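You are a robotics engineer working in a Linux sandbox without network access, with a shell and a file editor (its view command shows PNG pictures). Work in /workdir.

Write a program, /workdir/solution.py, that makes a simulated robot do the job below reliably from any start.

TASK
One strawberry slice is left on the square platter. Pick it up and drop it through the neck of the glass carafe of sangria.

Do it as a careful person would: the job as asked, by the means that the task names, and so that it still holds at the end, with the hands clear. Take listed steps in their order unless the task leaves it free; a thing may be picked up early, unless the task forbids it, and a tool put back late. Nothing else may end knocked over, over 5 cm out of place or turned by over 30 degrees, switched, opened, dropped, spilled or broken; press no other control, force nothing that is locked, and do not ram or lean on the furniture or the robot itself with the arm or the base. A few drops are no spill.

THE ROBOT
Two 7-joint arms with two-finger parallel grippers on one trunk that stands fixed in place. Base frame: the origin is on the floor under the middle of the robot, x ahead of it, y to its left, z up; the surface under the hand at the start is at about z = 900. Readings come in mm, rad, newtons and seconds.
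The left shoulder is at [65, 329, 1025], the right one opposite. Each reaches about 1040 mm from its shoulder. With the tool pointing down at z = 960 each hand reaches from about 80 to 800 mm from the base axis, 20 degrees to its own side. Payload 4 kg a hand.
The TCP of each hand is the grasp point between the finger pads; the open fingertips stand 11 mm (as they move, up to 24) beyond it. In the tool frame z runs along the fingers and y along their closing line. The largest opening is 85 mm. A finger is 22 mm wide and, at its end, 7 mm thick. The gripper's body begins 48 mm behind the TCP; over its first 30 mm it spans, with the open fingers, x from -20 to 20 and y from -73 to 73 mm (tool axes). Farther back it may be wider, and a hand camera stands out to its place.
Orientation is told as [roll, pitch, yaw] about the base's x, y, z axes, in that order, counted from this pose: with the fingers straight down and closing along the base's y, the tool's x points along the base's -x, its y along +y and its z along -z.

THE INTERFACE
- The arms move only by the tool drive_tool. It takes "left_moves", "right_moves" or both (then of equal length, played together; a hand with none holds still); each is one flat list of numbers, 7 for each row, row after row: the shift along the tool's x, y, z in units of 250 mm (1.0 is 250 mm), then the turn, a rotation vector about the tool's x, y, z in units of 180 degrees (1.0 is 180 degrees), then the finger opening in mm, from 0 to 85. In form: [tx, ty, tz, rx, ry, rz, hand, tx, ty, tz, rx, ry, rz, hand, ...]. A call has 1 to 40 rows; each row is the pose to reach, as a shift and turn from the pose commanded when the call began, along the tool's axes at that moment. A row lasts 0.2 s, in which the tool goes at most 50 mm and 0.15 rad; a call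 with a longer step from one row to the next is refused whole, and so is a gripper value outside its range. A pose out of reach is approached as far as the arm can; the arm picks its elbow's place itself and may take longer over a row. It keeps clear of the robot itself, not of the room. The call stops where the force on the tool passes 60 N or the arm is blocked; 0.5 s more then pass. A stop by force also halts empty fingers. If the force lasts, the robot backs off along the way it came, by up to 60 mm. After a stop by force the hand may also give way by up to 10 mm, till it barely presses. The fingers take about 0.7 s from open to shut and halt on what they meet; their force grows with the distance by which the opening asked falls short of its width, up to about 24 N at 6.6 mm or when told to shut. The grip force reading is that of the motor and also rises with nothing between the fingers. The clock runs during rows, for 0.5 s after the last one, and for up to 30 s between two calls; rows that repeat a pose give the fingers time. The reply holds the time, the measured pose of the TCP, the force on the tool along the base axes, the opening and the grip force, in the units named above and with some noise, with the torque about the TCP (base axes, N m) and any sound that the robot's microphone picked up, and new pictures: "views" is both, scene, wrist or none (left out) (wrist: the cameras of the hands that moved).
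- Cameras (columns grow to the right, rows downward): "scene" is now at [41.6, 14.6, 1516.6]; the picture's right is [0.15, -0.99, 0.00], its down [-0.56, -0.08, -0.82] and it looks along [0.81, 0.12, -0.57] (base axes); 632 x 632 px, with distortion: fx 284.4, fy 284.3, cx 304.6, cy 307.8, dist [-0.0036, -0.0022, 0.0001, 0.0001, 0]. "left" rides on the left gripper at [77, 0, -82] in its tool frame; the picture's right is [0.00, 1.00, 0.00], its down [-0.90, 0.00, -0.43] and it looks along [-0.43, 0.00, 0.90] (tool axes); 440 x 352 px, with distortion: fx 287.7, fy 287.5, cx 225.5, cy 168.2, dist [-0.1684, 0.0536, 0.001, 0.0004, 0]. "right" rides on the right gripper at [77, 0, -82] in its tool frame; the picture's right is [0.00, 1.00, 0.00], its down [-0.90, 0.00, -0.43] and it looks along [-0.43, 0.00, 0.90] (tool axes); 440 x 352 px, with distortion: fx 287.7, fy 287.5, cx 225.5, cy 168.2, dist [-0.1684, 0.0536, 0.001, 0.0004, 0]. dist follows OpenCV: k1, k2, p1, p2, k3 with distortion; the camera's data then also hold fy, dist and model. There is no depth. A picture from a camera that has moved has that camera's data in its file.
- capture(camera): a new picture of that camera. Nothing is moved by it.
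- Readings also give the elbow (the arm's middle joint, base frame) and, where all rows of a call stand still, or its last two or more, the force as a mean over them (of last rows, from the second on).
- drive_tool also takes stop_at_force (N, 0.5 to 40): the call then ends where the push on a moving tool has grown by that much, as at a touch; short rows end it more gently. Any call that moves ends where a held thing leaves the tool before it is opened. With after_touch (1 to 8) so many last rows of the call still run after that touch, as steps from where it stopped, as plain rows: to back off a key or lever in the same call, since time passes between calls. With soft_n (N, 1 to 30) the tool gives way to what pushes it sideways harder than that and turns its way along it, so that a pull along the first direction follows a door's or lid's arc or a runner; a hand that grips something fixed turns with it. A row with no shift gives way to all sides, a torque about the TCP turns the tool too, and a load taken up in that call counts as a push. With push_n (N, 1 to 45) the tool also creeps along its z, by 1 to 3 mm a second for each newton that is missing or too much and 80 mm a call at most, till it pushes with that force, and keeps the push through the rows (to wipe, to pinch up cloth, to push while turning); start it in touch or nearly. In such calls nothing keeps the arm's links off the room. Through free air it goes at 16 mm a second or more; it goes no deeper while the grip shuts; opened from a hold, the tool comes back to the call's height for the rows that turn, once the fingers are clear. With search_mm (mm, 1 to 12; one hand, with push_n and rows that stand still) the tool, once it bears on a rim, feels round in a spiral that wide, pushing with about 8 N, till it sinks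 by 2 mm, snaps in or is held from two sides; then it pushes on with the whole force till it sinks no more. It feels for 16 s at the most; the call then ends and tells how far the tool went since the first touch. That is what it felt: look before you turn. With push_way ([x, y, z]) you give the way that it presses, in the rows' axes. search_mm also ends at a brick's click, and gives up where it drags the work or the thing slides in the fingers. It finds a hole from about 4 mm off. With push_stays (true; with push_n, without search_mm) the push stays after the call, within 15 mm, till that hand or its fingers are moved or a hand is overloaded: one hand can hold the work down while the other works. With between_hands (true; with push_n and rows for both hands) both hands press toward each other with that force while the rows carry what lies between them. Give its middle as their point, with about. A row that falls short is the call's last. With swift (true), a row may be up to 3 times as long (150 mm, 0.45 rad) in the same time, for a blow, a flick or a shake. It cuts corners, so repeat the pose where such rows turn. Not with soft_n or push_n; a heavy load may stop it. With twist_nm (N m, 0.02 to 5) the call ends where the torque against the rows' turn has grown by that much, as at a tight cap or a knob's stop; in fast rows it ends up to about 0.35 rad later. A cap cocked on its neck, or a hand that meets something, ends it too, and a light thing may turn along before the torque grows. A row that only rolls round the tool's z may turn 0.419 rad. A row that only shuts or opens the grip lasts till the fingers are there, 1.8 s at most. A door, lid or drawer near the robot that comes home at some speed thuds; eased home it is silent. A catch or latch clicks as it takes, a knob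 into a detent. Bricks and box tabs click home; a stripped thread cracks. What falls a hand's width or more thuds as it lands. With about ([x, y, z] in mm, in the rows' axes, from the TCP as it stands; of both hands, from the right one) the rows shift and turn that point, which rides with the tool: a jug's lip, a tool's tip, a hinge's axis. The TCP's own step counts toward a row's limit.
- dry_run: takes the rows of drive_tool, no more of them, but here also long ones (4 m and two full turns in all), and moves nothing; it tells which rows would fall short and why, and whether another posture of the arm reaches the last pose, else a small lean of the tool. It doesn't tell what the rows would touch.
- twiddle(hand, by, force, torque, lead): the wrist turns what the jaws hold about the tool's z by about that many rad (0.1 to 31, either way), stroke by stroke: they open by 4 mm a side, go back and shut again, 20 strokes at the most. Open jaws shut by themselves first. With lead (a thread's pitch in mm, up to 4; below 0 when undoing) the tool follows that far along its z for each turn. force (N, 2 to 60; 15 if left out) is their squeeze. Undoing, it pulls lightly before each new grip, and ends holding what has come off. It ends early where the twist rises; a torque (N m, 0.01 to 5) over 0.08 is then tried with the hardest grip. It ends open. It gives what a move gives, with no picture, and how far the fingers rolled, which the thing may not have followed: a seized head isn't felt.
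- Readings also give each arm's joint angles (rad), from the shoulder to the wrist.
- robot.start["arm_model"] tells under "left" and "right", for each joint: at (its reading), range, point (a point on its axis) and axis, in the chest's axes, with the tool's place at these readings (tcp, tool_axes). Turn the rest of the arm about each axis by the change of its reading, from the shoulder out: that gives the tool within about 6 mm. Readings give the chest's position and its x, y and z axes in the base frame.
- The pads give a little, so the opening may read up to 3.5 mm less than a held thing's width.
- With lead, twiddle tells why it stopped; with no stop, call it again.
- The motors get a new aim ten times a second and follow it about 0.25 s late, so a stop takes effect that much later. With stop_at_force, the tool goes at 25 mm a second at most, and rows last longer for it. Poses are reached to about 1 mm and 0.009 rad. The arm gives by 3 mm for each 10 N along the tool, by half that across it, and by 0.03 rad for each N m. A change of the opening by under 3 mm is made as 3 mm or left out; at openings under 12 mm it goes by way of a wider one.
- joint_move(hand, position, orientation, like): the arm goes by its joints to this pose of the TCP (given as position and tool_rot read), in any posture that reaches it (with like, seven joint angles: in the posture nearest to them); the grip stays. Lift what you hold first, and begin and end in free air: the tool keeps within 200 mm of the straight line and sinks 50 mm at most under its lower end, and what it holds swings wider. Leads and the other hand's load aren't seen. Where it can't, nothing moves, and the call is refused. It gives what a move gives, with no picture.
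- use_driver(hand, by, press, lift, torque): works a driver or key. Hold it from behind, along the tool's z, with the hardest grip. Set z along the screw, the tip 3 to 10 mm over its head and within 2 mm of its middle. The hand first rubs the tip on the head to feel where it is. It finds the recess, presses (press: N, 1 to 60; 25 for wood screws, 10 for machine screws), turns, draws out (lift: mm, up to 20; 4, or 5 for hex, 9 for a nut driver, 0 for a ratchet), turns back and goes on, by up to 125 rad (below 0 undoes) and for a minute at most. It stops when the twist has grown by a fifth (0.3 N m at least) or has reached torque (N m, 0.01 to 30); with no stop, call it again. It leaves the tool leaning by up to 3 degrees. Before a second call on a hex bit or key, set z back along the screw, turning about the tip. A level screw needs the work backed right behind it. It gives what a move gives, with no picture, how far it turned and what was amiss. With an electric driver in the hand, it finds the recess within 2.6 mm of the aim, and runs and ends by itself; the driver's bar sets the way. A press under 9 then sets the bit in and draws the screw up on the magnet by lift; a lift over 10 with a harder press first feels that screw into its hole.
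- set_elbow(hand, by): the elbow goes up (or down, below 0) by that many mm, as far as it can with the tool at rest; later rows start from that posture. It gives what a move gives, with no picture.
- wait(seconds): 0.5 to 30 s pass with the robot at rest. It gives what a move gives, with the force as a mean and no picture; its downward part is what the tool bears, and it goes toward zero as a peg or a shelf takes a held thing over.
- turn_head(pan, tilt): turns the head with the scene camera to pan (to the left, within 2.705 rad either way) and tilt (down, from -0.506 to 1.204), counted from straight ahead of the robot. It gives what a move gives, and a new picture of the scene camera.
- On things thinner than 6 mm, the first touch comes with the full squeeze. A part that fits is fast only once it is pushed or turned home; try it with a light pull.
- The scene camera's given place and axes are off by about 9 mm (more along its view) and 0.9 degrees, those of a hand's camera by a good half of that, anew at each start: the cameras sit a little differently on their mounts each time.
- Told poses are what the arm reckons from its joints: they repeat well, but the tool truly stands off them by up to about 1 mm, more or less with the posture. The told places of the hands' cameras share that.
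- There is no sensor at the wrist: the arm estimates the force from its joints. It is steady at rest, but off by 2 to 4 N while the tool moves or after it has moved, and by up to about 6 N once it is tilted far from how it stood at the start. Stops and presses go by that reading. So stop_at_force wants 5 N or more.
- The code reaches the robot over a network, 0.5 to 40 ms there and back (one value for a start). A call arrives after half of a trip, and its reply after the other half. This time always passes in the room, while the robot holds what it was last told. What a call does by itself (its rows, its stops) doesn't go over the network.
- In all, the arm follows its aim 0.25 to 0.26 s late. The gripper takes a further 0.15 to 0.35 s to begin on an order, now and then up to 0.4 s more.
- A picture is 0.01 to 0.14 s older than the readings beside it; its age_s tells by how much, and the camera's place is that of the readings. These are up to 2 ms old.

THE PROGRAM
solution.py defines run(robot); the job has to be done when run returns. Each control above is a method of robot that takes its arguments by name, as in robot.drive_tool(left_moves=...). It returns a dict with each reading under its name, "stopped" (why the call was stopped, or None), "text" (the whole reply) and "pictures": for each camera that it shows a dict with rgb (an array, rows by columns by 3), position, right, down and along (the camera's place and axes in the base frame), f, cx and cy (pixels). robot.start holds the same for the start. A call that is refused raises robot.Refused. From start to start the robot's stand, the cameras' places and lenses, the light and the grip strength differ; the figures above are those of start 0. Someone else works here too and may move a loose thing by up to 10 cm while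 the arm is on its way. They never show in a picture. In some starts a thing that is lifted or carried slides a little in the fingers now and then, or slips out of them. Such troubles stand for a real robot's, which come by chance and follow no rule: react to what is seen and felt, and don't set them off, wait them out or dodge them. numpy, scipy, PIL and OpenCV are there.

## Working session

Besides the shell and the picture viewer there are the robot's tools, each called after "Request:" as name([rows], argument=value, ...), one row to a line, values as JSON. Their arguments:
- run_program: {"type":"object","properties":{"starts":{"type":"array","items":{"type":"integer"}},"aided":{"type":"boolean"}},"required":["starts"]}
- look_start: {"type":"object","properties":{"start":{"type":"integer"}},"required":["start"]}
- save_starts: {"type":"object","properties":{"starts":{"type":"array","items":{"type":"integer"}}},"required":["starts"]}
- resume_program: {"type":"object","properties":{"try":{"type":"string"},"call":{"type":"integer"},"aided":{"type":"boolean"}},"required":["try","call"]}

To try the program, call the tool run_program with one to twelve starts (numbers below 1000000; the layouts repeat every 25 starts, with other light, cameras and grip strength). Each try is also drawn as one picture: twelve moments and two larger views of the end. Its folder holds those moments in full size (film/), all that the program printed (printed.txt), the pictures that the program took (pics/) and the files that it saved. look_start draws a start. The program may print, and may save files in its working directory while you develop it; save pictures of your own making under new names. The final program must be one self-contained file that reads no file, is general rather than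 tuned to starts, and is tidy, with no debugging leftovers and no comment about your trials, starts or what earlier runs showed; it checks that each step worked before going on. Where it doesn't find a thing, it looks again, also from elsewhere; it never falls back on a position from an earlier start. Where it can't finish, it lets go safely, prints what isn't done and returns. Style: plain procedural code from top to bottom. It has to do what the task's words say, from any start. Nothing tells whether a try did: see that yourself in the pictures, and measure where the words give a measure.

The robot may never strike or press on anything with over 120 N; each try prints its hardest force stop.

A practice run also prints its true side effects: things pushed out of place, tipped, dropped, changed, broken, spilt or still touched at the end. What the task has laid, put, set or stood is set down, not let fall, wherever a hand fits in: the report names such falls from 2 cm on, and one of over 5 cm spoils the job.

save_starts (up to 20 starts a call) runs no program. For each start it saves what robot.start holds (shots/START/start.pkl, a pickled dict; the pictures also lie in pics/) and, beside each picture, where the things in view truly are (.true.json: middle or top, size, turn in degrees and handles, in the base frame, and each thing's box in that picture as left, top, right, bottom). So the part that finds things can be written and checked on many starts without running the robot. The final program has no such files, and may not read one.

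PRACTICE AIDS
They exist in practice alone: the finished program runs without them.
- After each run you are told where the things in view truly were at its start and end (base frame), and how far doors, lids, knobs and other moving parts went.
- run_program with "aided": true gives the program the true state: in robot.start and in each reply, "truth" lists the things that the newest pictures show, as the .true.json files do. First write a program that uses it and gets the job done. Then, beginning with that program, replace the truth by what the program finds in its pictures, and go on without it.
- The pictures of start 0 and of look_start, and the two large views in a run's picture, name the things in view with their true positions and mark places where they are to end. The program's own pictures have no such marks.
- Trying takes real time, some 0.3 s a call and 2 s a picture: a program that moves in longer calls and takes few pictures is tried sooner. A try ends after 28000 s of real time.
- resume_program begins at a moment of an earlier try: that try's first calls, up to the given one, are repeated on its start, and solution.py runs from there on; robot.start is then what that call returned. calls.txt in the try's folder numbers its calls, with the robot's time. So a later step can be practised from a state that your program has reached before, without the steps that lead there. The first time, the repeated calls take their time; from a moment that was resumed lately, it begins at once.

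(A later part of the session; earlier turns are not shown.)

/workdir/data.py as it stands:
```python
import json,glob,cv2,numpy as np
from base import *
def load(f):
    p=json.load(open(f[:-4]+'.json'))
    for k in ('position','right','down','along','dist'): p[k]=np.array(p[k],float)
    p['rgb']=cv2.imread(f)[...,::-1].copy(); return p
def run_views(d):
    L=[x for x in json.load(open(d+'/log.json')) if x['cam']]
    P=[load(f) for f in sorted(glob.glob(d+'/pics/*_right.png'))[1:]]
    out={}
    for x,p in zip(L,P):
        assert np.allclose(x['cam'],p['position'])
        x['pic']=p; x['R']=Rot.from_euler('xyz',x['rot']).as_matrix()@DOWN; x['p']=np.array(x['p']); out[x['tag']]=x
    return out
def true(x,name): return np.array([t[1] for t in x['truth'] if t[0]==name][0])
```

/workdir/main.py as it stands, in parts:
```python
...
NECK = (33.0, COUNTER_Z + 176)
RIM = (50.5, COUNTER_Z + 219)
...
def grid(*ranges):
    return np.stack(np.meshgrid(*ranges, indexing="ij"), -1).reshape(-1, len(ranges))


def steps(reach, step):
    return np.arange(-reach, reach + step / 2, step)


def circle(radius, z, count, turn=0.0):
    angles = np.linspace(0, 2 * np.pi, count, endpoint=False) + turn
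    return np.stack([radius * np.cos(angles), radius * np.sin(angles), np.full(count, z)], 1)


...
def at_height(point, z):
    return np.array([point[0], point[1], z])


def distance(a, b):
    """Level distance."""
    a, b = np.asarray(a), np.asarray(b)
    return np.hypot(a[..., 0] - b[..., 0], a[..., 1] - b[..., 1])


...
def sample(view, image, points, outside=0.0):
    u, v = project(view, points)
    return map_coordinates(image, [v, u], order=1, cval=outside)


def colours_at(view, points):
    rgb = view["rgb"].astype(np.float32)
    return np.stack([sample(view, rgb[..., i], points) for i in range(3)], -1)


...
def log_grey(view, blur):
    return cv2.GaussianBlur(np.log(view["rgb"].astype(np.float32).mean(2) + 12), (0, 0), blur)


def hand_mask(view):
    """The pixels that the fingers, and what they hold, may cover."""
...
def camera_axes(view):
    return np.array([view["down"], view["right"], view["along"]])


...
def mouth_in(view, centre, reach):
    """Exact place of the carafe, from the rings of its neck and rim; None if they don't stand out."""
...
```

```bash
cd /workdir && for s in 30 32 36; do echo == $s; awk '/ drop\(|pick\(\) -> True/{f=1} f' runs/024_start$s/trace.txt | grep -v "feels_slice() -> False" | cut -c1-230 | tail -42; done
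```

```text
== 30
 153.4 pick() -> False 
 154.2 drive([344.1, -67.4, 1189.0] M 30) -> None [344.6, -67.2, 1188.8] q[2.2, 0.66, 2.51, 1.84, -0.94, 1.51, 1.0] 
 154.9 look() -> . [('straw', [346.0, -80.0, 913.0], 8), ('sangr', [660.0, 0.0, 1009.0], 0)]
 154.9 platter_in([420.0, 1.8, 0.0]) -> [[420.0, 0.8, 0.0],-0.00] 
 154.9 slices_in([419.8, 3.6, 914.0] 360 1.00) -> [{top=[346.7, -75.7, 914.0] width=22.56 pale=0.20 heading=1.69 on_platter=True}] 
 154.9 loose_slice() -> None 
 156.6 drive([435.3, -91.6, 1189.0] M 30) -> None [435.3, -91.4, 1189.7] q[1.98, 0.47, 2.22, 1.72, -0.91, 1.36, 1.03] 
 157.3 look() -> . [('straw', [346.0, -80.0, 913.0], 8), ('sangr', [660.0, 0.0, 1009.0], 0)]
 157.3 platter_in([420.0, 0.8, 0.0]) -> [[421.0, -0.2, 0.0],-0.02] 
 157.3 slices_in([419.8, 3.6, 914.0] 360 1.00) -> [{top=[756.7, 11.5, 914.0] width=16.40 pale=0.16 heading=2.43 on_platter=False}] 
 157.3 loose_slice() -> None 
 159.1 drive([339.5, 10.6, 1189.0] M 30) -> None [339.3, 9.8, 1188.7] q[2.25, 0.69, 2.33, 1.74, -0.95, 1.41, 0.76] 
 159.9 look() -> . [('straw', [346.0, -80.0, 913.0], 8), ('sangr', [660.0, 0.0, 1009.0], 0)]
 159.9 platter_in([421.0, -0.2, 0.0]) -> [[420.0, 1.8, 0.0],-0.00] 
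 159.9 slices_in([419.8, 3.6, 914.0] 360 1.00) -> [{top=[346.7, -74.8, 914.0] width=23.09 pale=0.23 heading=1.59 on_platter=False}] 
 159.9 loose_slice() -> None 
 162.9 drive([594.0, -165.8, 1189.0] M 30) -> None [594.7, -165.6, 1187.7] q[1.21, 0.45, 1.6, 1.45, -0.94, 1.28, 0.88] 
 163.7 look() -> . [('straw', [346.0, -80.0, 913.0], 8), ('sangr', [660.0, 0.0, 1009.0], 0), ('straw', [657.0, 1.0, 1043.0], 3), ('straw', [662.0, 34.0, 1021.0], 175)]
 163.7 platter_in([420.0, 1.8, 0.0]) -> None 
 163.7 slices_in([419.8, 3.6, 914.0] 360 1.00) -> [] 
 163.7 loose_slice() -> None 
 165.7 drive([507.9, -7.8, 1189.0] M 30) -> None [508.7, -7.8, 1190.1] q[1.71, 0.6, 1.85, 1.48, -0.92, 1.25, 0.55] 
 166.4 look() -> . [('straw', [346.0, -80.0, 913.0], 8), ('sangr', [660.0, 0.0, 1009.0], 0), ('straw', [657.0, 1.0, 1043.0], 3), ('straw', [665.0, -7.0, 1036.0], 1), ('straw', [691.0, -39.0, 1012.0], 80)]
 166.4 platter_in([420.0, 1.8, 0.0]) -> None 
 166.4 slices_in([419.8, 3.6, 914.0] 360 1.00) -> [{top=[770.4, -41.5, 914.0] width=19.20 pale=0.25 heading=-3.08 on_platter=False}] 
 166.4 loose_slice() -> None 
 168.8 drive([699.4, -108.4, 1189.0] M 30) -> None [699.9, -108.1, 1190.0] q[0.86, 0.68, 1.39, 1.04, -1.12, 1.38, 0.7] 
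 169.6 look() -> . [('straw', [346.0, -80.0, 913.0], 8), ('sangr', [660.0, 0.0, 1009.0], 0), ('straw', [665.0, -7.0, 1036.0], 1), ('straw', [657.0, 1.0, 1043.0], 3), ('straw', [623.0, -23.0, 1023.0], 2), ('straw', [662.0, 34.0, 10
 169.6 platter_in([420.0, 1.8, 0.0]) -> None 
 169.6 slices_in([419.8, 3.6, 914.0] 360 1.00) -> [{top=[669.3, 18.3, 914.0] width=13.60 pale=0.12 heading=1.46 on_platter=False}] 
 169.6 loose_slice() -> None 
 171.8 drive([613.2, 49.7, 1189.0] M 30) -> None [612.7, 48.8, 1188.0] q[1.28, 0.72, 1.54, 1.09, -1.03, 1.32, 0.43] 
 172.5 look() -> . [('straw', [346.0, -80.0, 913.0], 8), ('sangr', [660.0, 0.0, 1009.0], 0), ('straw', [657.0, 1.0, 1043.0], 3), ('straw', [665.0, -7.0, 1036.0], 1), ('straw', [691.0, -39.0, 1012.0], 80)]
 172.5 platter_in([420.0, 1.8, 0.0]) -> None 
 172.5 slices_in([419.8, 3.6, 914.0] 360 1.00) -> [{top=[601.3, -14.6, 914.0] width=11.47 pale=0.09 heading=1.50 on_platter=False},{top=[679.6, 45.1, 914.0] width=18.27 pale=0.25 heading=-3.09 on_platter=False}] 
 172.5 loose_slice() -> {top=[679.6, 45.1, 914.0] width=18.27 pale=0.25 heading=-3.09 on_platter=False} 
 172.5 search() -> {top=[679.6, 45.1, 914.0] width=18.27 pale=0.25 heading=-3.09 on_platter=False} 
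 173.9 drive([611.6, -30.9, 1189.0] M 30) -> None [611.3, -30.4, 1187.8] q[1.27, 0.62, 1.56, 1.25, -1.01, 1.29, 0.61] 
 174.6 look() -> . [('straw', [346.0, -80.0, 913.0], 8), ('sangr', [660.0, 0.0, 1009.0], 0), ('straw', [657.0, 1.0, 1043.0], 3), ('straw', [665.0, -7.0, 1036.0], 1), ('straw', [623.0, -23.0, 1023.0], 2), ('straw', [662.0, 34.0, 10
 174.6 mouth_in([650.0, -10.0, 0.0] 110) -> [660.5, 0.5, 0.0] 
 177.7 drive([667.9, 38.0, 1189.0] M 30) -> None [668.2, 37.6, 1190.6] q[1.05, 0.76, 1.43, 0.9, -1.11, 1.38, 0.46] 
 179.8 drive([632.3, 16.0, 1246.7] M 20) -> None [632.2, 16.8, 1245.3] q[1.08, 0.66, 1.45, 0.87, -1.03, 1.46, 0.42] 
== 32
 241.1 pick() -> False 
 242.4 drive([320.2, -44.0, 1189.0] M 30) -> None [319.7, -44.8, 1188.7] q[2.67, 0.49, 2.54, 1.84, -0.71, 1.24, 0.77] 
 243.1 look() -> . [('straw', [388.0, 27.0, 911.0], 1), ('sangr', [660.0, -50.0, 1009.0], 0)]
 243.1 platter_in([419.2, -50.5, 0.0]) -> [[418.2, -50.5, 0.0],-0.00] 
 243.1 slices_in([389.5, 33.3, 914.0] 360 1.00) -> [] 
 243.1 loose_slice() -> None 
 244.8 drive([413.2, -60.1, 1189.0] M 30) -> None [413.2, -59.5, 1189.0] q[2.53, 0.25, 2.36, 1.72, -0.61, 1.11, 0.78] 
 245.5 look() -> . [('straw', [388.0, 27.0, 911.0], 1), ('sangr', [660.0, -50.0, 1009.0], 0)]
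 245.5 platter_in([418.2, -50.5, 0.0]) -> [[420.2, -50.5, 0.0],-0.02] 
 245.5 slices_in([389.5, 33.3, 914.0] 360 1.00) -> [{top=[389.5, 25.9, 914.0] width=23.32 pale=0.23 heading=2.71 on_platter=True}] 
 245.5 loose_slice() -> None 
 247.4 drive([308.9, 33.3, 1189.0] M 30) -> None [308.9, 33.2, 1189.0] q[2.6, 0.5, 2.26, 1.74, -0.7, 1.16, 0.55] 
 248.1 look() -> . [('straw', [388.0, 27.0, 911.0], 1), ('sangr', [660.0, -50.0, 1009.0], 0)]
 248.1 platter_in([420.2, -50.5, 0.0]) -> [[418.2, -49.5, 0.0],-0.00] 
 248.1 slices_in([389.5, 33.3, 914.0] 360 1.00) -> [{top=[389.7, 26.3, 914.0] width=22.05 pale=0.17 heading=2.73 on_platter=True}] 
 248.1 loose_slice() -> None 
 251.4 drive([560.0, -217.3, 1189.0] M 30) -> None [560.4, -216.7, 1188.8] q[2.24, -0.05, 2.14, 1.57, -0.21, 0.96, 0.43] 
 252.1 look() -> . [('straw', [388.0, 27.0, 911.0], 1), ('sangr', [660.0, -50.0, 1009.0], 0), ('straw', [657.0, -49.0, 1043.0], 3), ('straw', [662.0, -16.0, 1021.0], 175)]
 252.1 platter_in([418.2, -49.5, 0.0]) -> None 
 252.1 slices_in([389.5, 33.3, 914.0] 360 1.00) -> [] 
 252.1 loose_slice() -> None 
 254.3 drive([483.2, -54.4, 1189.0] M 30) -> None [483.5, -54.7, 1189.8] q[2.4, 0.04, 1.84, 1.61, 0.05, 0.91, -0.15] 
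 255.1 look() -> . [('straw', [388.0, 27.0, 911.0], 1), ('sangr', [660.0, -50.0, 1009.0], 0), ('straw', [657.0, -49.0, 1043.0], 3), ('straw', [665.0, -57.0, 1036.0], 1), ('straw', [691.0, -89.0, 1012.0], 80)]
 255.1 platter_in([418.2, -49.5, 0.0]) -> None 
 255.1 slices_in([389.5, 33.3, 914.0] 360 1.00) -> [{top=[671.2, -25.0, 914.0] width=15.63 pale=0.14 heading=1.69 on_platter=False}] 
 255.1 loose_slice() -> None 
 257.5 drive([668.5, -166.1, 1189.0] M 30) -> None [668.5, -164.7, 1187.4] q[2.65, -0.49, 2.01, 1.23, 0.5, 1.04, -0.1] 
 258.2 look() -> . [('straw', [388.0, 27.0, 911.0], 1), ('sangr', [660.0, -50.0, 1009.0], 0), ('straw', [665.0, -57.0, 1036.0], 1), ('straw', [657.0, -49.0, 1043.0], 3), ('straw', [662.0, -16.0, 1021.0], 175)]
 258.2 platter_in([418.2, -49.5, 0.0]) -> None 
 258.2 slices_in([389.5, 33.3, 914.0] 360 1.00) -> [] 
 258.2 loose_slice() -> None 
 260.2 drive([591.8, -3.3, 1189.0] M 30) -> None [591.3, -3.7, 1190.1] q[3.05, -0.44, 2.07, 1.25, 0.68, 1.09, -0.52] 
 260.9 look() -> . [('straw', [388.0, 27.0, 911.0], 1), ('sangr', [660.0, -50.0, 1009.0], 0), ('straw', [657.0, -49.0, 1043.0], 3), ('straw', [665.0, -57.0, 1036.0], 1), ('straw', [623.0, -73.0, 1023.0], 2), ('straw', [691.0, -89.
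 260.9 platter_in([418.2, -49.5, 0.0]) -> None 
 260.9 slices_in([389.5, 33.3, 914.0] 360 1.00) -> [{top=[685.2, -3.8, 914.0] width=19.50 pale=0.15 heading=-3.04 on_platter=False}] 
 260.9 loose_slice() -> {top=[685.2, -3.8, 914.0] width=19.50 pale=0.15 heading=-3.04 on_platter=False} 
 260.9 search() -> {top=[685.2, -3.8, 914.0] width=19.50 pale=0.15 heading=-3.04 on_platter=False} 
 262.5 drive([585.4, -83.6, 1189.0] M 30) -> None [585.9, -84.3, 1188.6] q[2.68, -0.35, 1.91, 1.41, 0.54, 1.0, -0.36] 
 263.2 look() -> . [('straw', [388.0, 27.0, 911.0], 1), ('sangr', [660.0, -50.0, 1009.0], 0), ('straw', [657.0, -49.0, 1043.0], 3), ('straw', [665.0, -57.0, 1036.0], 1), ('straw', [662.0, -16.0, 1021.0], 175)]
 263.2 mouth_in([625.0, -65.0, 0.0] 110) -> [659.5, -49.0, 0.0] 
 266.2 drive([673.1, -10.2, 1189.0] M 30) -> None [673.3, -11.1, 1189.4] q[3.06, -0.72, 1.82, 0.98, 0.99, 1.28, -0.44] 
 267.6 drive([636.5, -30.4, 1245.7] M 20) -> None [636.2, -30.4, 1245.4] q[3.01, -0.62, 1.76, 0.95, 0.93, 1.38, -0.41] 
== 36
 231.3 drive([657.8, -2.8, 1139.5] M 5) -> None [657.8, -2.5, 1138.8] q[0.81, 0.47, 0.55, 1.19, -0.39, 0.92, 0.25] 
 232.0 look() -> . [('straw', [660.0, 1.0, 1115.0], 14), ('sangr', [660.0, 0.0, 1009.0], 0), ('straw', [657.0, 1.0, 1043.0], 3), ('straw', [665.0, -7.0, 1036.0], 1), ('straw', [623.0, -23.0, 1023.0], 2), ('straw', [662.0, 34.0, 10
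 232.0 mouth_in([662.0, -0.5, 0.0] 30) -> None 
 233.1 drive([657.9, -2.8, 1189.0] M 30) -> None [658.4, -2.6, 1189.1] q[0.81, 0.48, 0.59, 1.02, -0.4, 1.08, 0.22] 
 234.1 drive([623.7, -21.6, 1189.0] M 30) -> None [622.8, -21.7, 1188.7] q[0.87, 0.37, 0.6, 1.19, -0.33, 1.01, 0.22] 
 234.8 look() -> . [('straw', [626.0, -18.0, 1164.0], 14), ('sangr', [660.0, 0.0, 1009.0], 0), ('straw', [657.0, 1.0, 1043.0], 3), ('straw', [665.0, -7.0, 1036.0], 1), ('straw', [623.0, -23.0, 1023.0], 2), ('straw', [662.0, 34.0, 
 234.8 mouth_in([662.0, -0.5, 0.0] 110) -> [661.5, -0.5, 0.0] 
 236.3 drive([657.3, -2.8, 1174.5] M 30) -> None [657.6, -2.4, 1174.7] q[0.81, 0.48, 0.58, 1.07, -0.38, 1.04, 0.22] 
 237.0 look() -> . [('straw', [660.0, 1.0, 1150.0], 14), ('sangr', [660.0, 0.0, 1009.0], 0), ('straw', [657.0, 1.0, 1043.0], 3), ('straw', [665.0, -7.0, 1036.0], 1), ('straw', [623.0, -23.0, 1023.0], 2)]
 237.0 mouth_in([661.5, -0.5, 0.0] 30) -> [662.0, -0.5, 0.0] 
 239.2 drive([657.8, -2.8, 1139.5] M 5) -> None [657.5, -2.2, 1140.0] q[0.82, 0.47, 0.56, 1.19, -0.4, 0.92, 0.25] 
 239.9 look() -> . [('straw', [660.0, 1.0, 1116.0], 14), ('sangr', [660.0, 0.0, 1009.0], 0), ('straw', [657.0, 1.0, 1043.0], 3), ('straw', [665.0, -7.0, 1036.0], 1), ('straw', [623.0, -23.0, 1023.0], 2), ('straw', [662.0, 34.0, 10
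 239.9 mouth_in([662.0, -0.5, 0.0] 30) -> None 
 241.0 drive([657.7, -2.6, 1189.0] M 30) -> None [657.9, -2.8, 1188.4] q[0.79, 0.48, 0.56, 1.03, -0.38, 1.07, 0.21] 
 242.0 drive([623.7, -21.6, 1189.0] M 30) -> None [623.8, -21.4, 1189.0] q[0.87, 0.37, 0.61, 1.18, -0.35, 1.02, 0.23] 
 242.7 look() -> . [('straw', [626.0, -18.0, 1165.0], 14), ('sangr', [660.0, 0.0, 1009.0], 0), ('straw', [657.0, 1.0, 1043.0], 3), ('straw', [665.0, -7.0, 1036.0], 1), ('straw', [623.0, -23.0, 1023.0], 2), ('straw', [662.0, 34.0, 
 242.7 mouth_in([662.0, -0.5, 0.0] 110) -> [662.0, -0.5, 0.0] 
 244.2 drive([657.8, -2.8, 1174.5] M 30) -> None [657.9, -2.7, 1174.9] q[0.82, 0.48, 0.59, 1.07, -0.39, 1.03, 0.23] 
 244.9 look() -> . [('straw', [660.0, 1.0, 1150.0], 14), ('sangr', [660.0, 0.0, 1009.0], 0), ('straw', [657.0, 1.0, 1043.0], 3), ('straw', [665.0, -7.0, 1036.0], 1), ('straw', [623.0, -23.0, 1023.0], 2)]
 244.9 mouth_in([662.0, -0.5, 0.0] 30) -> [662.0, -0.5, 0.0] 
 246.9 drive([657.8, -2.8, 1139.5] M 5) -> None [658.0, -2.3, 1139.2] q[0.82, 0.48, 0.56, 1.18, -0.4, 0.92, 0.25] 
 247.6 look() -> . [('straw', [660.0, 2.0, 1116.0], 14), ('sangr', [660.0, 0.0, 1009.0], 0), ('straw', [657.0, 1.0, 1043.0], 3), ('straw', [665.0, -7.0, 1036.0], 1), ('straw', [623.0, -23.0, 1023.0], 2), ('straw', [662.0, 34.0, 10
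 247.6 mouth_in([662.0, -0.5, 0.0] 30) -> None 
 248.6 drive([658.2, -2.4, 1189.0] M 30) -> None [657.2, -3.1, 1188.5] q[0.8, 0.48, 0.57, 1.03, -0.37, 1.07, 0.21] 
 249.5 drive([623.7, -21.6, 1189.0] M 30) -> None [623.4, -20.5, 1189.4] q[0.86, 0.37, 0.58, 1.18, -0.32, 1.01, 0.21] 
 250.2 look() -> . [('straw', [626.0, -16.0, 1165.0], 14), ('sangr', [660.0, 0.0, 1009.0], 0), ('straw', [657.0, 1.0, 1043.0], 3), ('straw', [665.0, -7.0, 1036.0], 1), ('straw', [623.0, -23.0, 1023.0], 2), ('straw', [662.0, 34.0, 
 250.2 mouth_in([662.0, -0.5, 0.0] 110) -> [662.0, 0.0, 0.0] 
 251.6 drive([657.8, -2.3, 1174.5] M 30) -> None [658.8, -3.3, 1174.5] q[0.81, 0.48, 0.58, 1.08, -0.4, 1.03, 0.23] 
 252.4 look() -> . [('straw', [660.0, 1.0, 1150.0], 14), ('sangr', [660.0, 0.0, 1009.0], 0), ('straw', [657.0, 1.0, 1043.0], 3), ('straw', [665.0, -7.0, 1036.0], 1), ('straw', [623.0, -23.0, 1023.0], 2)]
 252.4 mouth_in([662.0, 0.0, 0.0] 30) -> [662.0, -0.5, 0.0] 
 254.3 drive([657.8, -2.8, 1139.5] M 5) -> None [657.8, -1.8, 1140.0] q[0.82, 0.47, 0.57, 1.19, -0.4, 0.92, 0.26] 
 255.1 look() -> . [('straw', [660.0, 2.0, 1116.0], 14), ('sangr', [660.0, 0.0, 1009.0], 0), ('straw', [657.0, 1.0, 1043.0], 3), ('straw', [665.0, -7.0, 1036.0], 1), ('straw', [623.0, -23.0, 1023.0], 2), ('straw', [662.0, 34.0, 10
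 255.1 mouth_in([662.0, -0.5, 0.0] 30) -> None 
 256.0 drive([657.8, -2.0, 1189.0] M 30) -> None [657.2, -2.2, 1188.6] q[0.8, 0.48, 0.57, 1.02, -0.38, 1.08, 0.22] 
 256.8 drive([657.2, -2.2, 1189.0] M 30) -> None [657.5, -2.6, 1188.7] q[0.79, 0.48, 0.57, 1.02, -0.38, 1.08, 0.22] 
 259.4 drive([391.7, 73.7, 1189.0] M 30) -> None [392.3, 75.4, 1189.8] q[1.26, 0.05, 0.41, 1.55, -0.04, 0.9, 0.04] 
 261.8 drive([412.1, 44.7, 996.0] M 30) -> None [411.9, 44.0, 995.0] q[0.51, 0.43, 0.02, 1.65, -0.67, 1.04, 1.7] 
 265.6 drive([402.0, 81.1, 945.1] M 4) -> None [401.1, 80.8, 945.8] q[0.56, 0.51, -0.02, 1.69, -0.7, 0.89, 1.7] 
 267.7 drive([402.0, 81.1, 910.0] M 2) -> None [402.4, 80.8, 935.9] q[0.56, 0.52, -0.02, 1.7, -0.71, 0.86, 1.71] stopped in row 8 (right hand): the force on the tool changed by as much as was asked
 268.5 drive([402.4, 80.8, 938.2] M 30) -> None [402.2, 81.0, 937.8] q[0.55, 0.53, -0.03, 1.69, -0.72, 0.88, 1.72] 
 268.5 touch_down([402.0, 81.1, 937.1] M) -> None 
 271.3 drive([412.8, 44.6, 996.7] M 20) -> None [412.0, 44.2, 997.1] q[0.48, 0.43, -0.01, 1.64, -0.65, 1.05, 1.68] 
```

```bash
cd /workdir && cat > t4.py <<'E'
from data import load
import main as M, numpy as np, cv2, glob, json
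from multiprocessing import Pool
from scipy.spatial.transform import Rotation
def addhand(v,opening=23):
    # tool pose from the told camera
    R=np.array([[-0.90,0,-0.43],[0,1,0],[-0.43,0,0.90]]); R/=np.linalg.norm(R,axis=1)[:,None]
    axes=M.camera_axes(v).T@R
    v['axes']=axes; v['tcp']=v['position']-axes@np.array([77,0,-82.]); v['opening']=opening; v['offset']=np.zeros(3)
    return v
if __name__=='__main__':
    out=[]
    for d in ('024_start36','024_start34','024_start35','024_start38'):
        fs=sorted(glob.glob('runs/'+d+'/pics/*_right.png'))
        low=[f for f in fs if abs(addhand(load(f))['tcp'][2]-1140)<6]
        mid=[f for f in fs if abs(addhand(load(f))['tcp'][2]-1175)<6]
        print(d,low,mid)
        out.append(np.vstack([load(mid[0])['rgb'],load(low[0])['rgb']]))
    cv2.imwrite('m.png',np.hstack(out)[...,::-1])
E
python3 t4.py; grep -n "camera_offset" runs/024_start36/trace.txt
```

```text
024_start36 ['runs/024_start36/pics/227_right.png', 'runs/024_start36/pics/235_right.png', 'runs/024_start36/pics/242_right.png', 'runs/024_start36/pics/250_right.png'] ['runs/024_start36/pics/225_right.png', 'runs/024_start36/pics/233_right.png', 'runs/024_start36/pics/240_right.png', 'runs/024_start36/pics/248_right.png']
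024_start34 ['runs/024_start34/pics/263_right.png', 'runs/024_start34/pics/264_right.png', 'runs/024_start34/pics/274_right.png'] ['runs/024_start34/pics/260_right.png']
024_start35 ['runs/024_start35/pics/235_right.png', 'runs/024_start35/pics/236_right.png', 'runs/024_start35/pics/247_right.png'] ['runs/024_start35/pics/233_right.png']
024_start38 ['runs/024_start38/pics/239_right.png', 'runs/024_start38/pics/240_right.png', 'runs/024_start38/pics/251_right.png'] ['runs/024_start38/pics/237_right.png']
18:  17.2 camera_offset() -> [-6.4, -1.9, 9.3] 
24:  20.4 camera_offset() -> [-6.4, -1.9, 9.7] 
72: 137.2 camera_offset() -> [-6.8, -1.9, 9.3] 
78: 140.4 camera_offset() -> [-6.8, -1.5, 9.7] 
```

View /workdir/m.png

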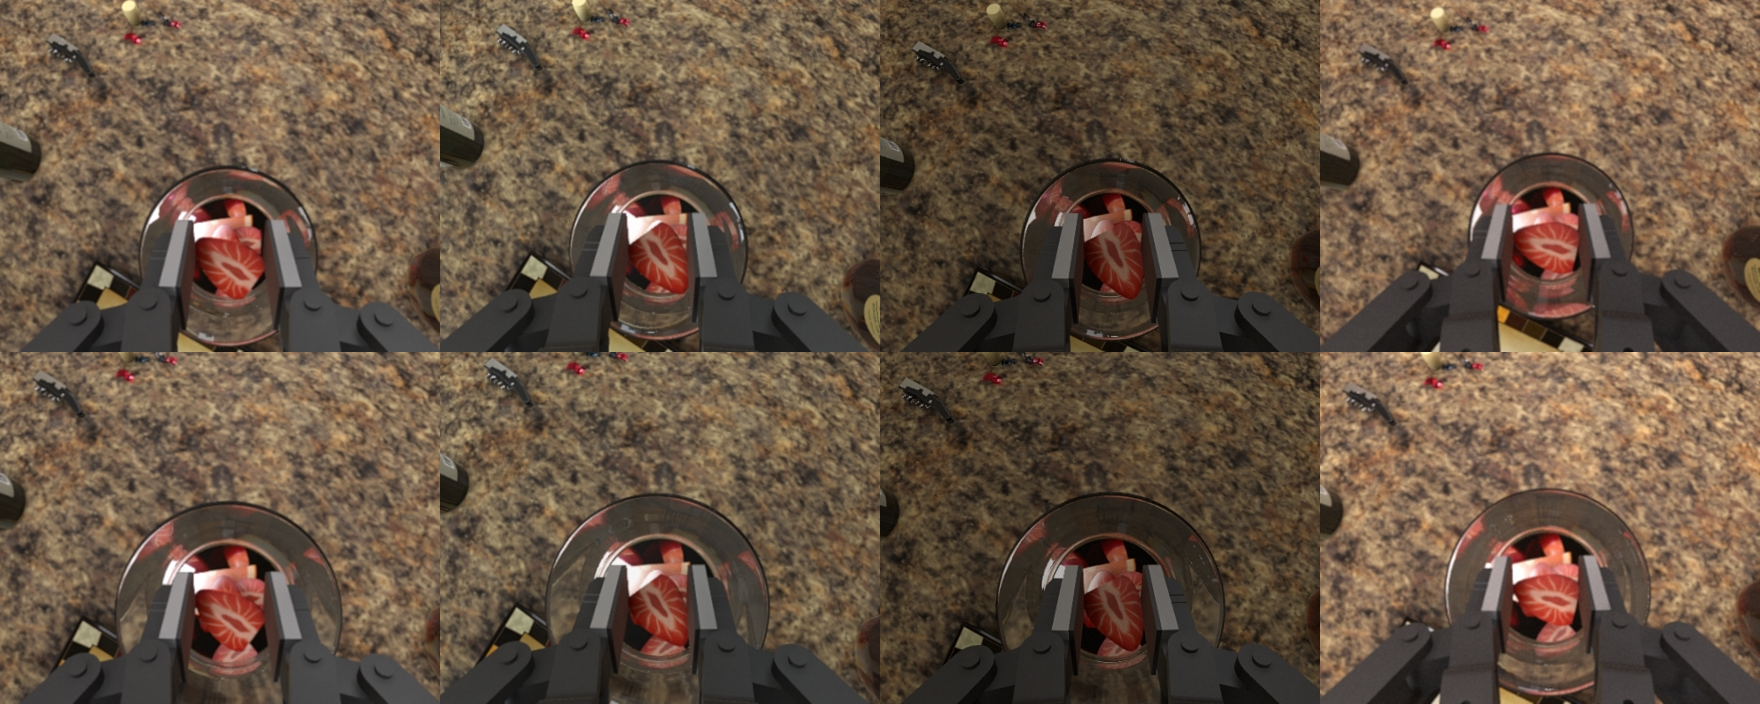

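```bash
cd /workdir && cat > t5.py <<'E'
from data import load
from t4 import addhand
import main as M, numpy as np, cv2, glob, json, re, pickle
from multiprocessing import Pool
def views(d):
    try: T=open(d+'/trace.txt').read()
    except: return []
    offs=re.findall(r"camera_offset\(\) -> (\[.*\])",T)
    m=re.findall(r"mouth_in.*-> (\[.*\])",T)
    if not offs or not m: return []
    off=np.array(eval(offs[-1])); y=round(eval(m[-1])[1]/50)*50
    out=[]
    for f in sorted(glob.glob(d+'/pics/*_right.png'))[1:]:
        v=addhand(load(f)); z=v['tcp'][2]
        if M.distance(v['tcp'],(660,y))<60 and 1130<z<1195 and int(f.split('/')[-1][:3])>20:
            v['position']=v['position']+off@M.camera_axes(v); v['file']=f; v['true']=np.array([660,y,0.])
            v['kind']='low' if z<1150 else 'mid' if z<1183 else 'high'
            out.append(v)
    return out
if __name__=='__main__':
    V=[v for vs in Pool(6).map(views,sorted(glob.glob('runs/01[5-9]_*')+glob.glob('runs/02[0-24]_*'))) for v in vs]
    pickle.dump(V,open('mouth.pkl','wb')); print(len(V),{k:sum(v['kind']==k for v in V) for k in ('low','mid','high')})
E
python3 t5.py; cat > t6.py <<'E'
import pickle, numpy as np, sys
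from main import *
from multiprocessing import Pool
V=pickle.load(open('mouth.pkl','rb'))
def mouth(view, centre, reach):
    grey = log_grey(view, 1.0)
    grey[hand_mask(view)] = np.nan
    def ring_score(places, gap):
        score = []
        for radius, z in (NECK, RIM):
            outer, inner, before, after = (
                sample(view, grey, places[:, None] + circle(radius + out, z, 64, turn / radius), np.nan)
                for out, turn in ((gap, 0), (-gap, 0), (0, gap), (0, -gap)))
            across, along = outer - inner, before - after
            edge = (across * np.abs(across) - 0.5 * along ** 2) / (across ** 2 + along ** 2 + 0.01)
            score.append(np.nan_to_num(edge).mean(1))
        return np.array(score)
    places = at_height(centre, 0) + grid(steps(reach, 2), steps(reach, 2), [0])
    s = ring_score(places, 1.6); score=s.sum(0)
    best = places[np.argmax(score)]
    return score.max(), score[distance(places, best) > 15].max(), distance(best,view['true']), *s[:,np.argmax(score)]
def one(i):
    v=V[i]; rng=np.random.default_rng(i)
    return mouth(v,v['true']+rng.uniform(-2,2,3),110 if v['kind']=='high' else 30)
R=np.array(Pool(6).map(one,range(len(V))))
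for k in ('high','mid','low'):
    r=R[[v['kind']==k for v in V]]
    print(k,len(r)); 
    for n,c in zip(('max','second','err','neck','rim','ratio'),[*r.T,r[:,0]/r[:,1]]): print('  ',n,np.percentile(c,[0,2,10,50,90,100]).round(2))
for i in np.argsort(R[:,0])[:14]: print(V[i]['file'],V[i]['kind'],R[i].round(2))
E
python3 t6.py
```

```text
411 {'low': 233, 'mid': 84, 'high': 94}
high 94
   max [0.16 0.55 0.64 0.76 0.86 1.  ]
   second [0.11 0.11 0.13 0.16 0.19 0.22]
   err [0.04 0.17 0.65 1.71 3.08 5.24]
   neck [0.1  0.3  0.34 0.38 0.46 0.52]
   rim [0.07 0.16 0.26 0.36 0.46 0.54]
   ratio [1.38 2.94 3.49 4.79 6.42 7.36]
mid 84
   max [0.23 0.24 0.3  0.42 0.56 0.76]
   second [0.07 0.09 0.11 0.14 0.18 0.21]
   err [0.13 0.75 1.1  2.02 2.87 3.93]
   neck [-0.05 -0.03  0.02  0.15  0.25  0.42]
   rim [0.1  0.14 0.2  0.3  0.39 0.44]
   ratio [1.57 1.61 1.96 3.02 4.48 6.41]
low 233
   max [0.2  0.25 0.3  0.4  0.52 0.7 ]
   second [0.05 0.05 0.08 0.13 0.18 0.27]
   err [0.16 0.25 0.74 1.81 3.24 7.43]
   neck [-0.04  0.01  0.09  0.2   0.31  0.45]
   rim [-0.12  0.03  0.11  0.21  0.29  0.43]
   ratio [1.35 1.68 2.05 3.13 5.15 8.23]
runs/020_start36/pics/116_right.png high [0.16 0.12 5.24 0.1  0.07]
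runs/024_start36/pics/242_right.png low [0.2  0.1  1.37 0.03 0.17]
runs/024_start36/pics/227_right.png low [0.21 0.08 3.64 0.09 0.11]
runs/021_start49/pics/235_right.png low [0.21 0.11 2.1  0.03 0.18]
runs/024_start34/pics/260_right.png mid [ 0.23  0.14  1.77 -0.04  0.27]
runs/020_start40/pics/127_right.png mid [0.23 0.14 2.6  0.07 0.16]
runs/024_start41/pics/209_right.png low [0.24 0.12 2.54 0.07 0.16]
runs/022_start20417/pics/116_right.png low [0.24 0.17 1.75 0.1  0.14]
runs/022_start90019/pics/118_right.png mid [ 0.25  0.13  2.79 -0.05  0.3 ]
runs/024_start36/pics/250_right.png low [ 0.25  0.1   2.87 -0.04  0.29]
runs/021_start49/pics/237_right.png low [ 0.26  0.15  2.18 -0.03  0.29]
runs/020_start40/pics/141_right.png low [ 0.26  0.16  4.5   0.37 -0.12]
runs/024_start39/pics/241_right.png low [0.26 0.09 0.87 0.09 0.17]
runs/024_start34/pics/264_right.png low [0.27 0.05 1.72 0.16 0.11]
```

```bash
cd /workdir && cat > t6.py <<'E'
import pickle, numpy as np, sys
from main import *
from multiprocessing import Pool
V=pickle.load(open('mouth.pkl','rb'))
def mouth(view, centre, reach, P):
    grey = log_grey(view, P['blur'])
    grey[hand_mask(view)] = np.nan
    def ring_score(places, gap):
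        score = 0
        for radius, z in P['rings']:
            outer, inner, before, after = (
                sample(view, grey, places[:, None] + circle(radius + out, z, P['n'], turn / radius), np.nan)
                for out, turn in ((gap, 0), (-gap, 0), (0, gap), (0, -gap)))
            across, along = outer - inner, before - after
            if P['mode']=='signed': edge = (across * np.abs(across) - 0.5 * along ** 2) / (across ** 2 + along ** 2 + P['c'])
            elif P['mode']=='unsigned': edge = (across **2 - along ** 2) / (across ** 2 + along ** 2 + P['c'])
            elif P['mode']=='line':
                on=sample(view, grey, places[:, None] + circle(radius, z, P['n']), np.nan)
                a=outer-on; b=inner-on
                edge=(a*np.abs(a)+P['w']*b*np.abs(b)-0.5*along**2)/(a*a+b*b+along**2+P['c'])
            score=score+np.nan_to_num(edge).mean(1)
        return score*2/len(P['rings'])
    places = at_height(centre, 0) + grid(steps(reach, P['step']), steps(reach, P['step']), [0])
    score = ring_score(places, P['gap'])
    best = places[np.argmax(score)]
    return score.max(), score[distance(places, best) > 15].max(), distance(best,view['true'])
def one(a):
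    i,P=a
    v=V[i]; rng=np.random.default_rng(i); ang=rng.uniform(0,7)
    return mouth(v,v['true']+rng.uniform(-2,2,3),30,P)+mouth(v,v['true']+rng.uniform(60,100)*np.array([np.cos(ang),np.sin(ang),0]),30,P)[:1]
B=dict(blur=1.0,rings=(NECK,RIM),n=64,mode='signed',c=0.01,step=2,gap=1.6,w=0)
def test(pool,**k):
    P=dict(B,**k)
    R=np.array(pool.map(one,[(i,P) for i in range(len(V))]))
    s=str(k)+'\n'
    for kind in ('high','mid','low'):
        r=R[[v['kind']==kind and '020_start36' not in v['file'] for v in V]]
        s+=f"   {kind}: max {np.percentile(r[:,0],[0,5,50]).round(2)} false {np.percentile(np.maximum(r[:,1],r[:,3]),[50,100]).round(2)} ratio {np.percentile(r[:,0]/r[:,1],[0,5]).round(2)} err {np.percentile(r[:,2],[50,100]).round(1)}\n"
    print(s,end='',flush=True)
if __name__=='__main__':
    pool=Pool(6)
    test(pool); test(pool,step=1); test(pool,step=1,gap=1.0); test(pool,mode='unsigned'); test(pool,mode='unsigned',step=1,gap=1)
    test(pool,mode='unsigned',gap=0.8,rings=[(r+d,z) for r,z in (NECK,RIM) for d in (-3,-1.5,0,1.5)])
    test(pool,mode='line',step=1,gap=2.5,w=0.5)
E
python3 t6.py
```

```text
{}
   high: max [0.48 0.61 0.76] false [0.1  0.21] ratio [4.14 4.51] err [1.7 4.1]
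   mid: max [0.26 0.28 0.43] false [0.15 0.2 ] ratio [1.6 2. ] err [2.2 5.3]
   low: max [0.19 0.27 0.4 ] false [0.13 0.25] ratio [1.3  1.82] err [1.8 5.7]
{'step': 1}
   high: max [0.54 0.65 0.79] false [0.12 0.21] ratio [3.81 4.47] err [1.6 3.4]
   mid: max [0.27 0.33 0.48] false [0.16 0.24] ratio [1.63 1.96] err [1.9 5.3]
   low: max [0.25 0.31 0.44] false [0.15 0.25] ratio [1.47 1.98] err [1.7 5.7]
{'step': 1, 'gap': 1.0}
   high: max [0.54 0.62 0.74] false [0.11 0.22] ratio [3.58 4.2 ] err [1.5 4. ]
   mid: max [0.28 0.31 0.45] false [0.15 0.22] ratio [1.84 2.02] err [1.9 4.4]
   low: max [0.26 0.33 0.41] false [0.14 0.21] ratio [1.73 2.09] err [1.9 4.8]
{'mode': 'unsigned'}
   high: max [0.63 0.71 0.82] false [0.36 0.45] ratio [1.75 1.89] err [1.7 5.5]
   mid: max [0.36 0.38 0.51] false [0.32 0.39] ratio [1.09 1.15] err [ 2.8 10.4]
   low: max [0.31 0.43 0.53] false [0.35 0.5 ] ratio [1.01 1.22] err [ 3.1 12.2]
{'mode': 'unsigned', 'step': 1, 'gap': 1}
   high: max [0.6  0.71 0.83] false [0.36 0.47] ratio [1.78 1.89] err [1.7 6.1]
   mid: max [0.42 0.44 0.54] false [0.32 0.4 ] ratio [1.11 1.23] err [3.6 8.4]
   low: max [0.36 0.45 0.57] false [0.35 0.49] ratio [1.13 1.3 ] err [3.3 7.1]
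{'mode': 'unsigned', 'gap': 0.8, 'rings': [(30.0, 1076.0), (31.5, 1076.0), (33.0, 1076.0), (34.5, 1076.0), (47.5, 1119.0), (49.0, 1119.0), (50.5, 1119.0), (52.0, 1119.0)]}
   high: max [0.45 0.52 0.6 ] false [0.25 0.34] ratio [1.87 2.06] err [2.2 6.6]
   mid: max [0.33 0.34 0.44] false [0.21 0.29] ratio [1.28 1.42] err [3.6 8.1]
   low: max [0.27 0.34 0.42] false [0.22 0.33] ratio [1.3  1.52] err [3.2 6.9]
{'mode': 'line', 'step': 1, 'gap': 2.5, 'w': 0.5}
   high: max [0.24 0.37 0.45] false [0.05 0.13] ratio [-4008.02   -48.  ] err [2.2 5.9]
   mid: max [0.15 0.17 0.26] false [0.1  0.19] ratio [1.04 1.6 ] err [ 1.4 14.7]
   low: max [0.17 0.19 0.35] false [0.12 0.21] ratio [1.04 1.43] err [ 2.  27.9]
```

```bash
cd /workdir && cat > t7.py <<'E'
import pickle, numpy as np, sys
from main import *
V=pickle.load(open('mouth.pkl','rb'))
rows=[]
names=['024_start36/pics/242','024_start36/pics/227','021_start49/pics/235','024_start34/pics/260','020_start40/pics/127','020_start40/pics/141','022_start20417/pics/116','022_start90019/pics/118']
for n in names:
    v=[v for v in V if n in v['file']][0]
    c=mouth_in(v,v['true'],20)
    if c is None: c=v['true']+[1.5,0,0]
    ims=[]
    for r0,z in (RIM,NECK):
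        pts=np.array([c+circle(r0+d,z,360) for d in np.arange(-12,12.1,0.25)])
        im=np.clip(colours_at(v,pts)*1.6,0,255).astype(np.uint8); im[48,::6]=(0,255,255)
        ims.append(cv2.resize(np.roll(im,140,1),None,fx=2,fy=1))
    rows.append(np.hstack(ims))
cv2.imwrite('m.png',np.vstack(rows)[...,::-1])
E
python3 t7.py
```

```text
(no output)
```

View /workdir/m.png

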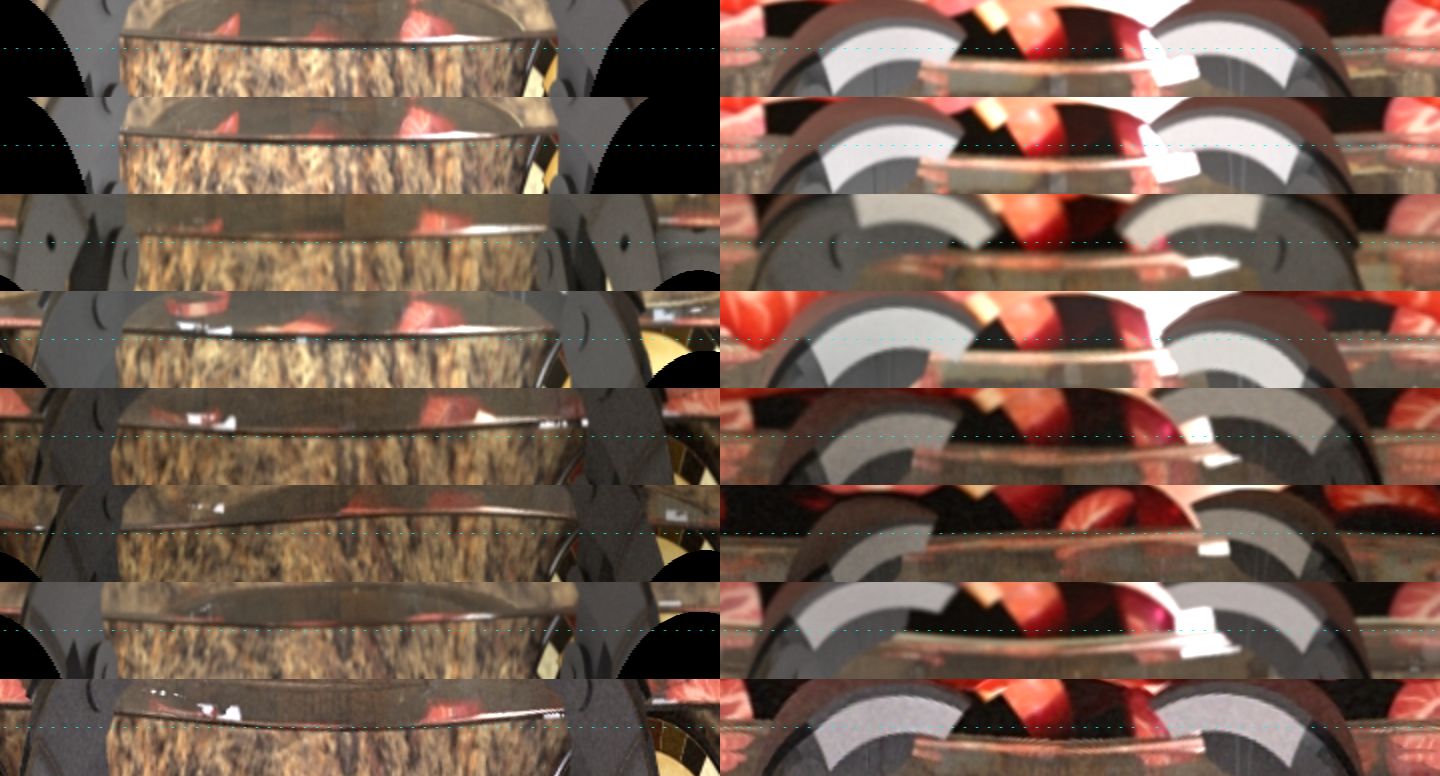

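```bash
cd /workdir && cat > t8.py <<'E'
import pickle, numpy as np, sys
from main import *
from multiprocessing import Pool
V=[v for v in pickle.load(open('mouth.pkl','rb')) if '020_start36' not in v['file']][::2]
RR={'neck':(np.arange(29,40.1,1),np.arange(1060,1096,5)),'rim':(np.arange(46,54.1,0.5),np.arange(1110,1126,3))}
def one(a):
    i,k=a; view=V[i]
    grey = log_grey(view, 1.0); grey[hand_mask(view)] = np.nan
    places = view['true'] + grid(steps(4, 1), steps(4, 1), [0]); gap=1.3
    out=[]
    for radius in RR[k][0]:
        for z in RR[k][1]:
            outer, inner, before, after = (
                sample(view, grey, places[:, None] + circle(radius + out, z, 64, turn / radius), np.nan)
                for out, turn in ((gap, 0), (-gap, 0), (0, gap), (0, -gap)))
            across, along = outer - inner, before - after
            edge = (across * np.abs(across) - 0.5 * along ** 2) / (across ** 2 + along ** 2 + 0.01)
            out.append(np.nan_to_num(edge).mean(1).max())
    return out
np.set_printoptions(linewidth=200)
p=Pool(6)
for k in RR:
    R=np.array(p.map(one,[(i,k) for i in range(len(V))])).reshape(len(V),len(RR[k][0]),-1)
    print(k,RR[k])
    print(np.hstack([np.c_[RR[k][0]]]+[(100*np.percentile(R[[v['kind']==kind for v in V]],20,axis=0)).round() for kind in ('high','mid','low')]).astype(int))
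E
python3 t8.py
```

```text
neck (array([29., 30., 31., 32., 33., 34., 35., 36., 37., 38., 39., 40.]), array([1060, 1065, 1070, 1075, 1080, 1085, 1090, 1095]))
[[29 -8  2 11 23 34 37 38 37  0  0  4  8 12 15 19 21  3  3  8 13 15 18 29 30]
 [30  2 10 21 32 38 39 37 40  1  5  9 12 16 19 20 21  3  6 13 15 19 29 30 29]
 [31  9 17 32 37 38 37 41 43  6 10 14 16 20 21 21 21  6 13 15 22 29 30 29 32]
 [32 15 30 37 37 39 43 44 37 10 14 16 20 21 20 23 27 13 16 24 30 30 29 33 20]
 [33 26 36 37 40 44 44 35 27 14 16 20 22 20 23 27 18 17 25 30 31 30 34 22 17]
 [34 34 38 42 44 43 37 28 16 18 20 21 21 23 26 18 15 25 30 32 30 34 24 17 18]
 [35 38 43 44 41 35 27 18 13 21 21 22 25 25 17 17 15 30 31 29 35 25 18 16 14]
 [36 43 44 40 33 27 19 14 10 21 23 25 25 16 17 15 10 32 28 36 27 18 16 13 10]
 [37 42 39 32 27 20 16 12  9 24 27 23 15 17 14 10 12 29 36 27 18 17 13 10  7]
 [38 38 30 26 22 17 12 10  6 27 22 15 17 14 10 11  8 36 28 18 18 14 11  7  6]
 [39 29 26 22 18 15 10  7  5 22 14 17 14  8  9  8  2 28 18 19 14 11  6  4  6]
 [40 27 22 19 16 11  7  5  4 14 17 14  8  9  6  1  0 19 19 15 11  6  3  4  7]]
rim (array([46. , 46.5, 47. , 47.5, 48. , 48.5, 49. , 49.5, 50. , 50.5, 51. , 51.5, 52. , 52.5, 53. , 53.5, 54. ]), array([1110, 1113, 1116, 1119, 1122, 1125]))
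[[46  1  3  8 14 20 19 19 20 19 17 21 22  5  5  9 14 22 19]
 [46  2  5  9 18 19 21 21 20 16 18 23 18  5  7 12 17 23 20]
 [47  4  7 12 18 16 29 20 18 16 23 21 17  5  8 14 21 19 23]
 [47  4  9 15 15 21 41 19 14 20 23 18 24  7 11 16 24 18 25]
 [48  6 11 15 19 33 39 17 17 24 20 19 33  7 14 21 21 23 23]
 [48  7 11 15 26 40 36 16 20 23 18 26 30 10 15 24 19 25 21]
 [49  9 11 20 38 39 28 19 24 20 19 34 27 13 19 22 21 24 19]
 [49  8 14 31 39 35 23 21 24 18 26 30 23 16 23 20 25 22 18]
 [50  9 19 41 37 27 19 24 19 19 35 26 20 18 24 21 25 20 16]
 [50 13 33 40 32 22 17 23 19 30 29 23 19 22 20 25 23 18 15]
 [51 17 41 36 25 18 15 19 19 36 25 20 18 23 20 26 21 17 15]
 [51 38 39 30 21 17 13 19 32 29 23 19 17 21 23 24 19 16 14]
 [52 39 34 24 18 15 12 23 35 24 20 18 17 19 26 22 18 15 13]
 [52 37 27 20 17 13 10 32 29 23 20 18 15 23 25 20 16 15 11]
 [53 32 23 18 15 12  8 35 24 20 18 16 15 26 23 18 16 13 10]
 [53 26 20 17 14 10  5 29 23 19 17 15 13 26 21 17 15 12  7]
 [54 21 17 14 12  8  2 24 20 18 16 14 11 24 19 16 14 10  4]]
```

```bash
cd /workdir && cat > t9.py <<'E'
from t6 import *
pool=Pool(6)
for rings in ([(34,1080),(50,1119)],[(35,1075),(50,1119)]):
    test(pool,rings=rings); test(pool,rings=rings,step=1,gap=1.2); test(pool,rings=rings,step=1.5,gap=1.3); test(pool,rings=rings,step=1,gap=1.2,c=0.003); test(pool,rings=rings,step=1,gap=0.8,c=0.003)
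E
python3 t9.py
```

```text
{'rings': [(34, 1080), (50, 1119)]}
   high: max [0.33 0.49 0.71] false [0.07 0.24] ratio [3.45 4.67] err [1.5 4.2]
   mid: max [0.24 0.35 0.55] false [0.15 0.25] ratio [1.31 2.17] err [2.2 3.7]
   low: max [0.24 0.37 0.58] false [0.13 0.26] ratio [1.54 2.36] err [1.6 5.7]
{'rings': [(34, 1080), (50, 1119)], 'step': 1, 'gap': 1.2}
   high: max [0.42 0.49 0.8 ] false [0.09 0.24] ratio [4.02 4.53] err [1.5 4.1]
   mid: max [0.43 0.49 0.66] false [0.16 0.24] ratio [2.31 2.86] err [1.7 3.4]
   low: max [0.28 0.42 0.67] false [0.14 0.23] ratio [1.75 2.71] err [1.5 4.7]
{'rings': [(34, 1080), (50, 1119)], 'step': 1.5, 'gap': 1.3}
   high: max [0.36 0.51 0.76] false [0.09 0.24] ratio [3.77 4.9 ] err [1.6 3.7]
   mid: max [0.41 0.43 0.63] false [0.15 0.22] ratio [2.11 2.5 ] err [1.9 3.7]
   low: max [0.23 0.42 0.64] false [0.13 0.26] ratio [1.72 2.71] err [1.6 4.2]
{'rings': [(34, 1080), (50, 1119)], 'step': 1, 'gap': 1.2, 'c': 0.003}
   high: max [0.44 0.52 0.85] false [0.1  0.25] ratio [3.59 4.43] err [1.6 3.2]
   mid: max [0.47 0.51 0.68] false [0.17 0.28] ratio [2.19 2.6 ] err [1.8 3.4]
   low: max [0.27 0.45 0.7 ] false [0.15 0.25] ratio [1.65 2.68] err [1.5 3.2]
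{'rings': [(34, 1080), (50, 1119)], 'step': 1, 'gap': 0.8, 'c': 0.003}
   high: max [0.39 0.5  0.83] false [0.09 0.25] ratio [3.93 4.57] err [1.5 3.2]
   mid: max [0.45 0.55 0.69] false [0.16 0.23] ratio [2.5  3.02] err [1.7 3.4]
   low: max [0.26 0.45 0.68] false [0.15 0.23] ratio [1.52 2.77] err [1.5 3.2]
{'rings': [(35, 1075), (50, 1119)]}
   high: max [0.46 0.53 0.76] false [0.08 0.22] ratio [3.7  5.18] err [1.5 3.6]
   mid: max [0.24 0.37 0.56] false [0.16 0.24] ratio [1.27 2.12] err [2.2 3.4]
   low: max [0.24 0.37 0.58] false [0.13 0.26] ratio [1.48 2.45] err [1.6 4.2]
{'rings': [(35, 1075), (50, 1119)], 'step': 1, 'gap': 1.2}
   high: max [0.45 0.62 0.83] false [0.1  0.22] ratio [3.58 5.3 ] err [1.5 3.7]
   mid: max [0.43 0.48 0.67] false [0.16 0.24] ratio [2.22 2.89] err [1.7 3.4]
   low: max [0.29 0.43 0.67] false [0.14 0.25] ratio [1.85 2.8 ] err [1.5 2.9]
{'rings': [(35, 1075), (50, 1119)], 'step': 1.5, 'gap': 1.3}
   high: max [0.43 0.58 0.81] false [0.09 0.22] ratio [3.88 5.7 ] err [1.6 3.6]
   mid: max [0.41 0.45 0.63] false [0.16 0.24] ratio [2.07 2.56] err [1.9 3.6]
   low: max [0.25 0.42 0.64] false [0.14 0.25] ratio [1.92 2.83] err [1.6 4.2]
{'rings': [(35, 1075), (50, 1119)], 'step': 1, 'gap': 1.2, 'c': 0.003}
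   high: max [0.51 0.66 0.89] false [0.1  0.23] ratio [3.82 5.54] err [1.4 3.7]
   mid: max [0.48 0.5  0.7 ] false [0.18 0.28] ratio [2.2  2.47] err [1.7 3.4]
   low: max [0.27 0.46 0.7 ] false [0.15 0.27] ratio [1.85 2.76] err [1.5 2.9]
{'rings': [(35, 1075), (50, 1119)], 'step': 1, 'gap': 0.8, 'c': 0.003}
   high: max [0.45 0.63 0.85] false [0.1  0.22] ratio [4.04 5.05] err [1.5 4.5]
   mid: max [0.44 0.55 0.7 ] false [0.17 0.24] ratio [2.29 3.05] err [1.6 3.4]
   low: max [0.26 0.46 0.69] false [0.15 0.23] ratio [1.97 2.89] err [1.5 3.2]
```

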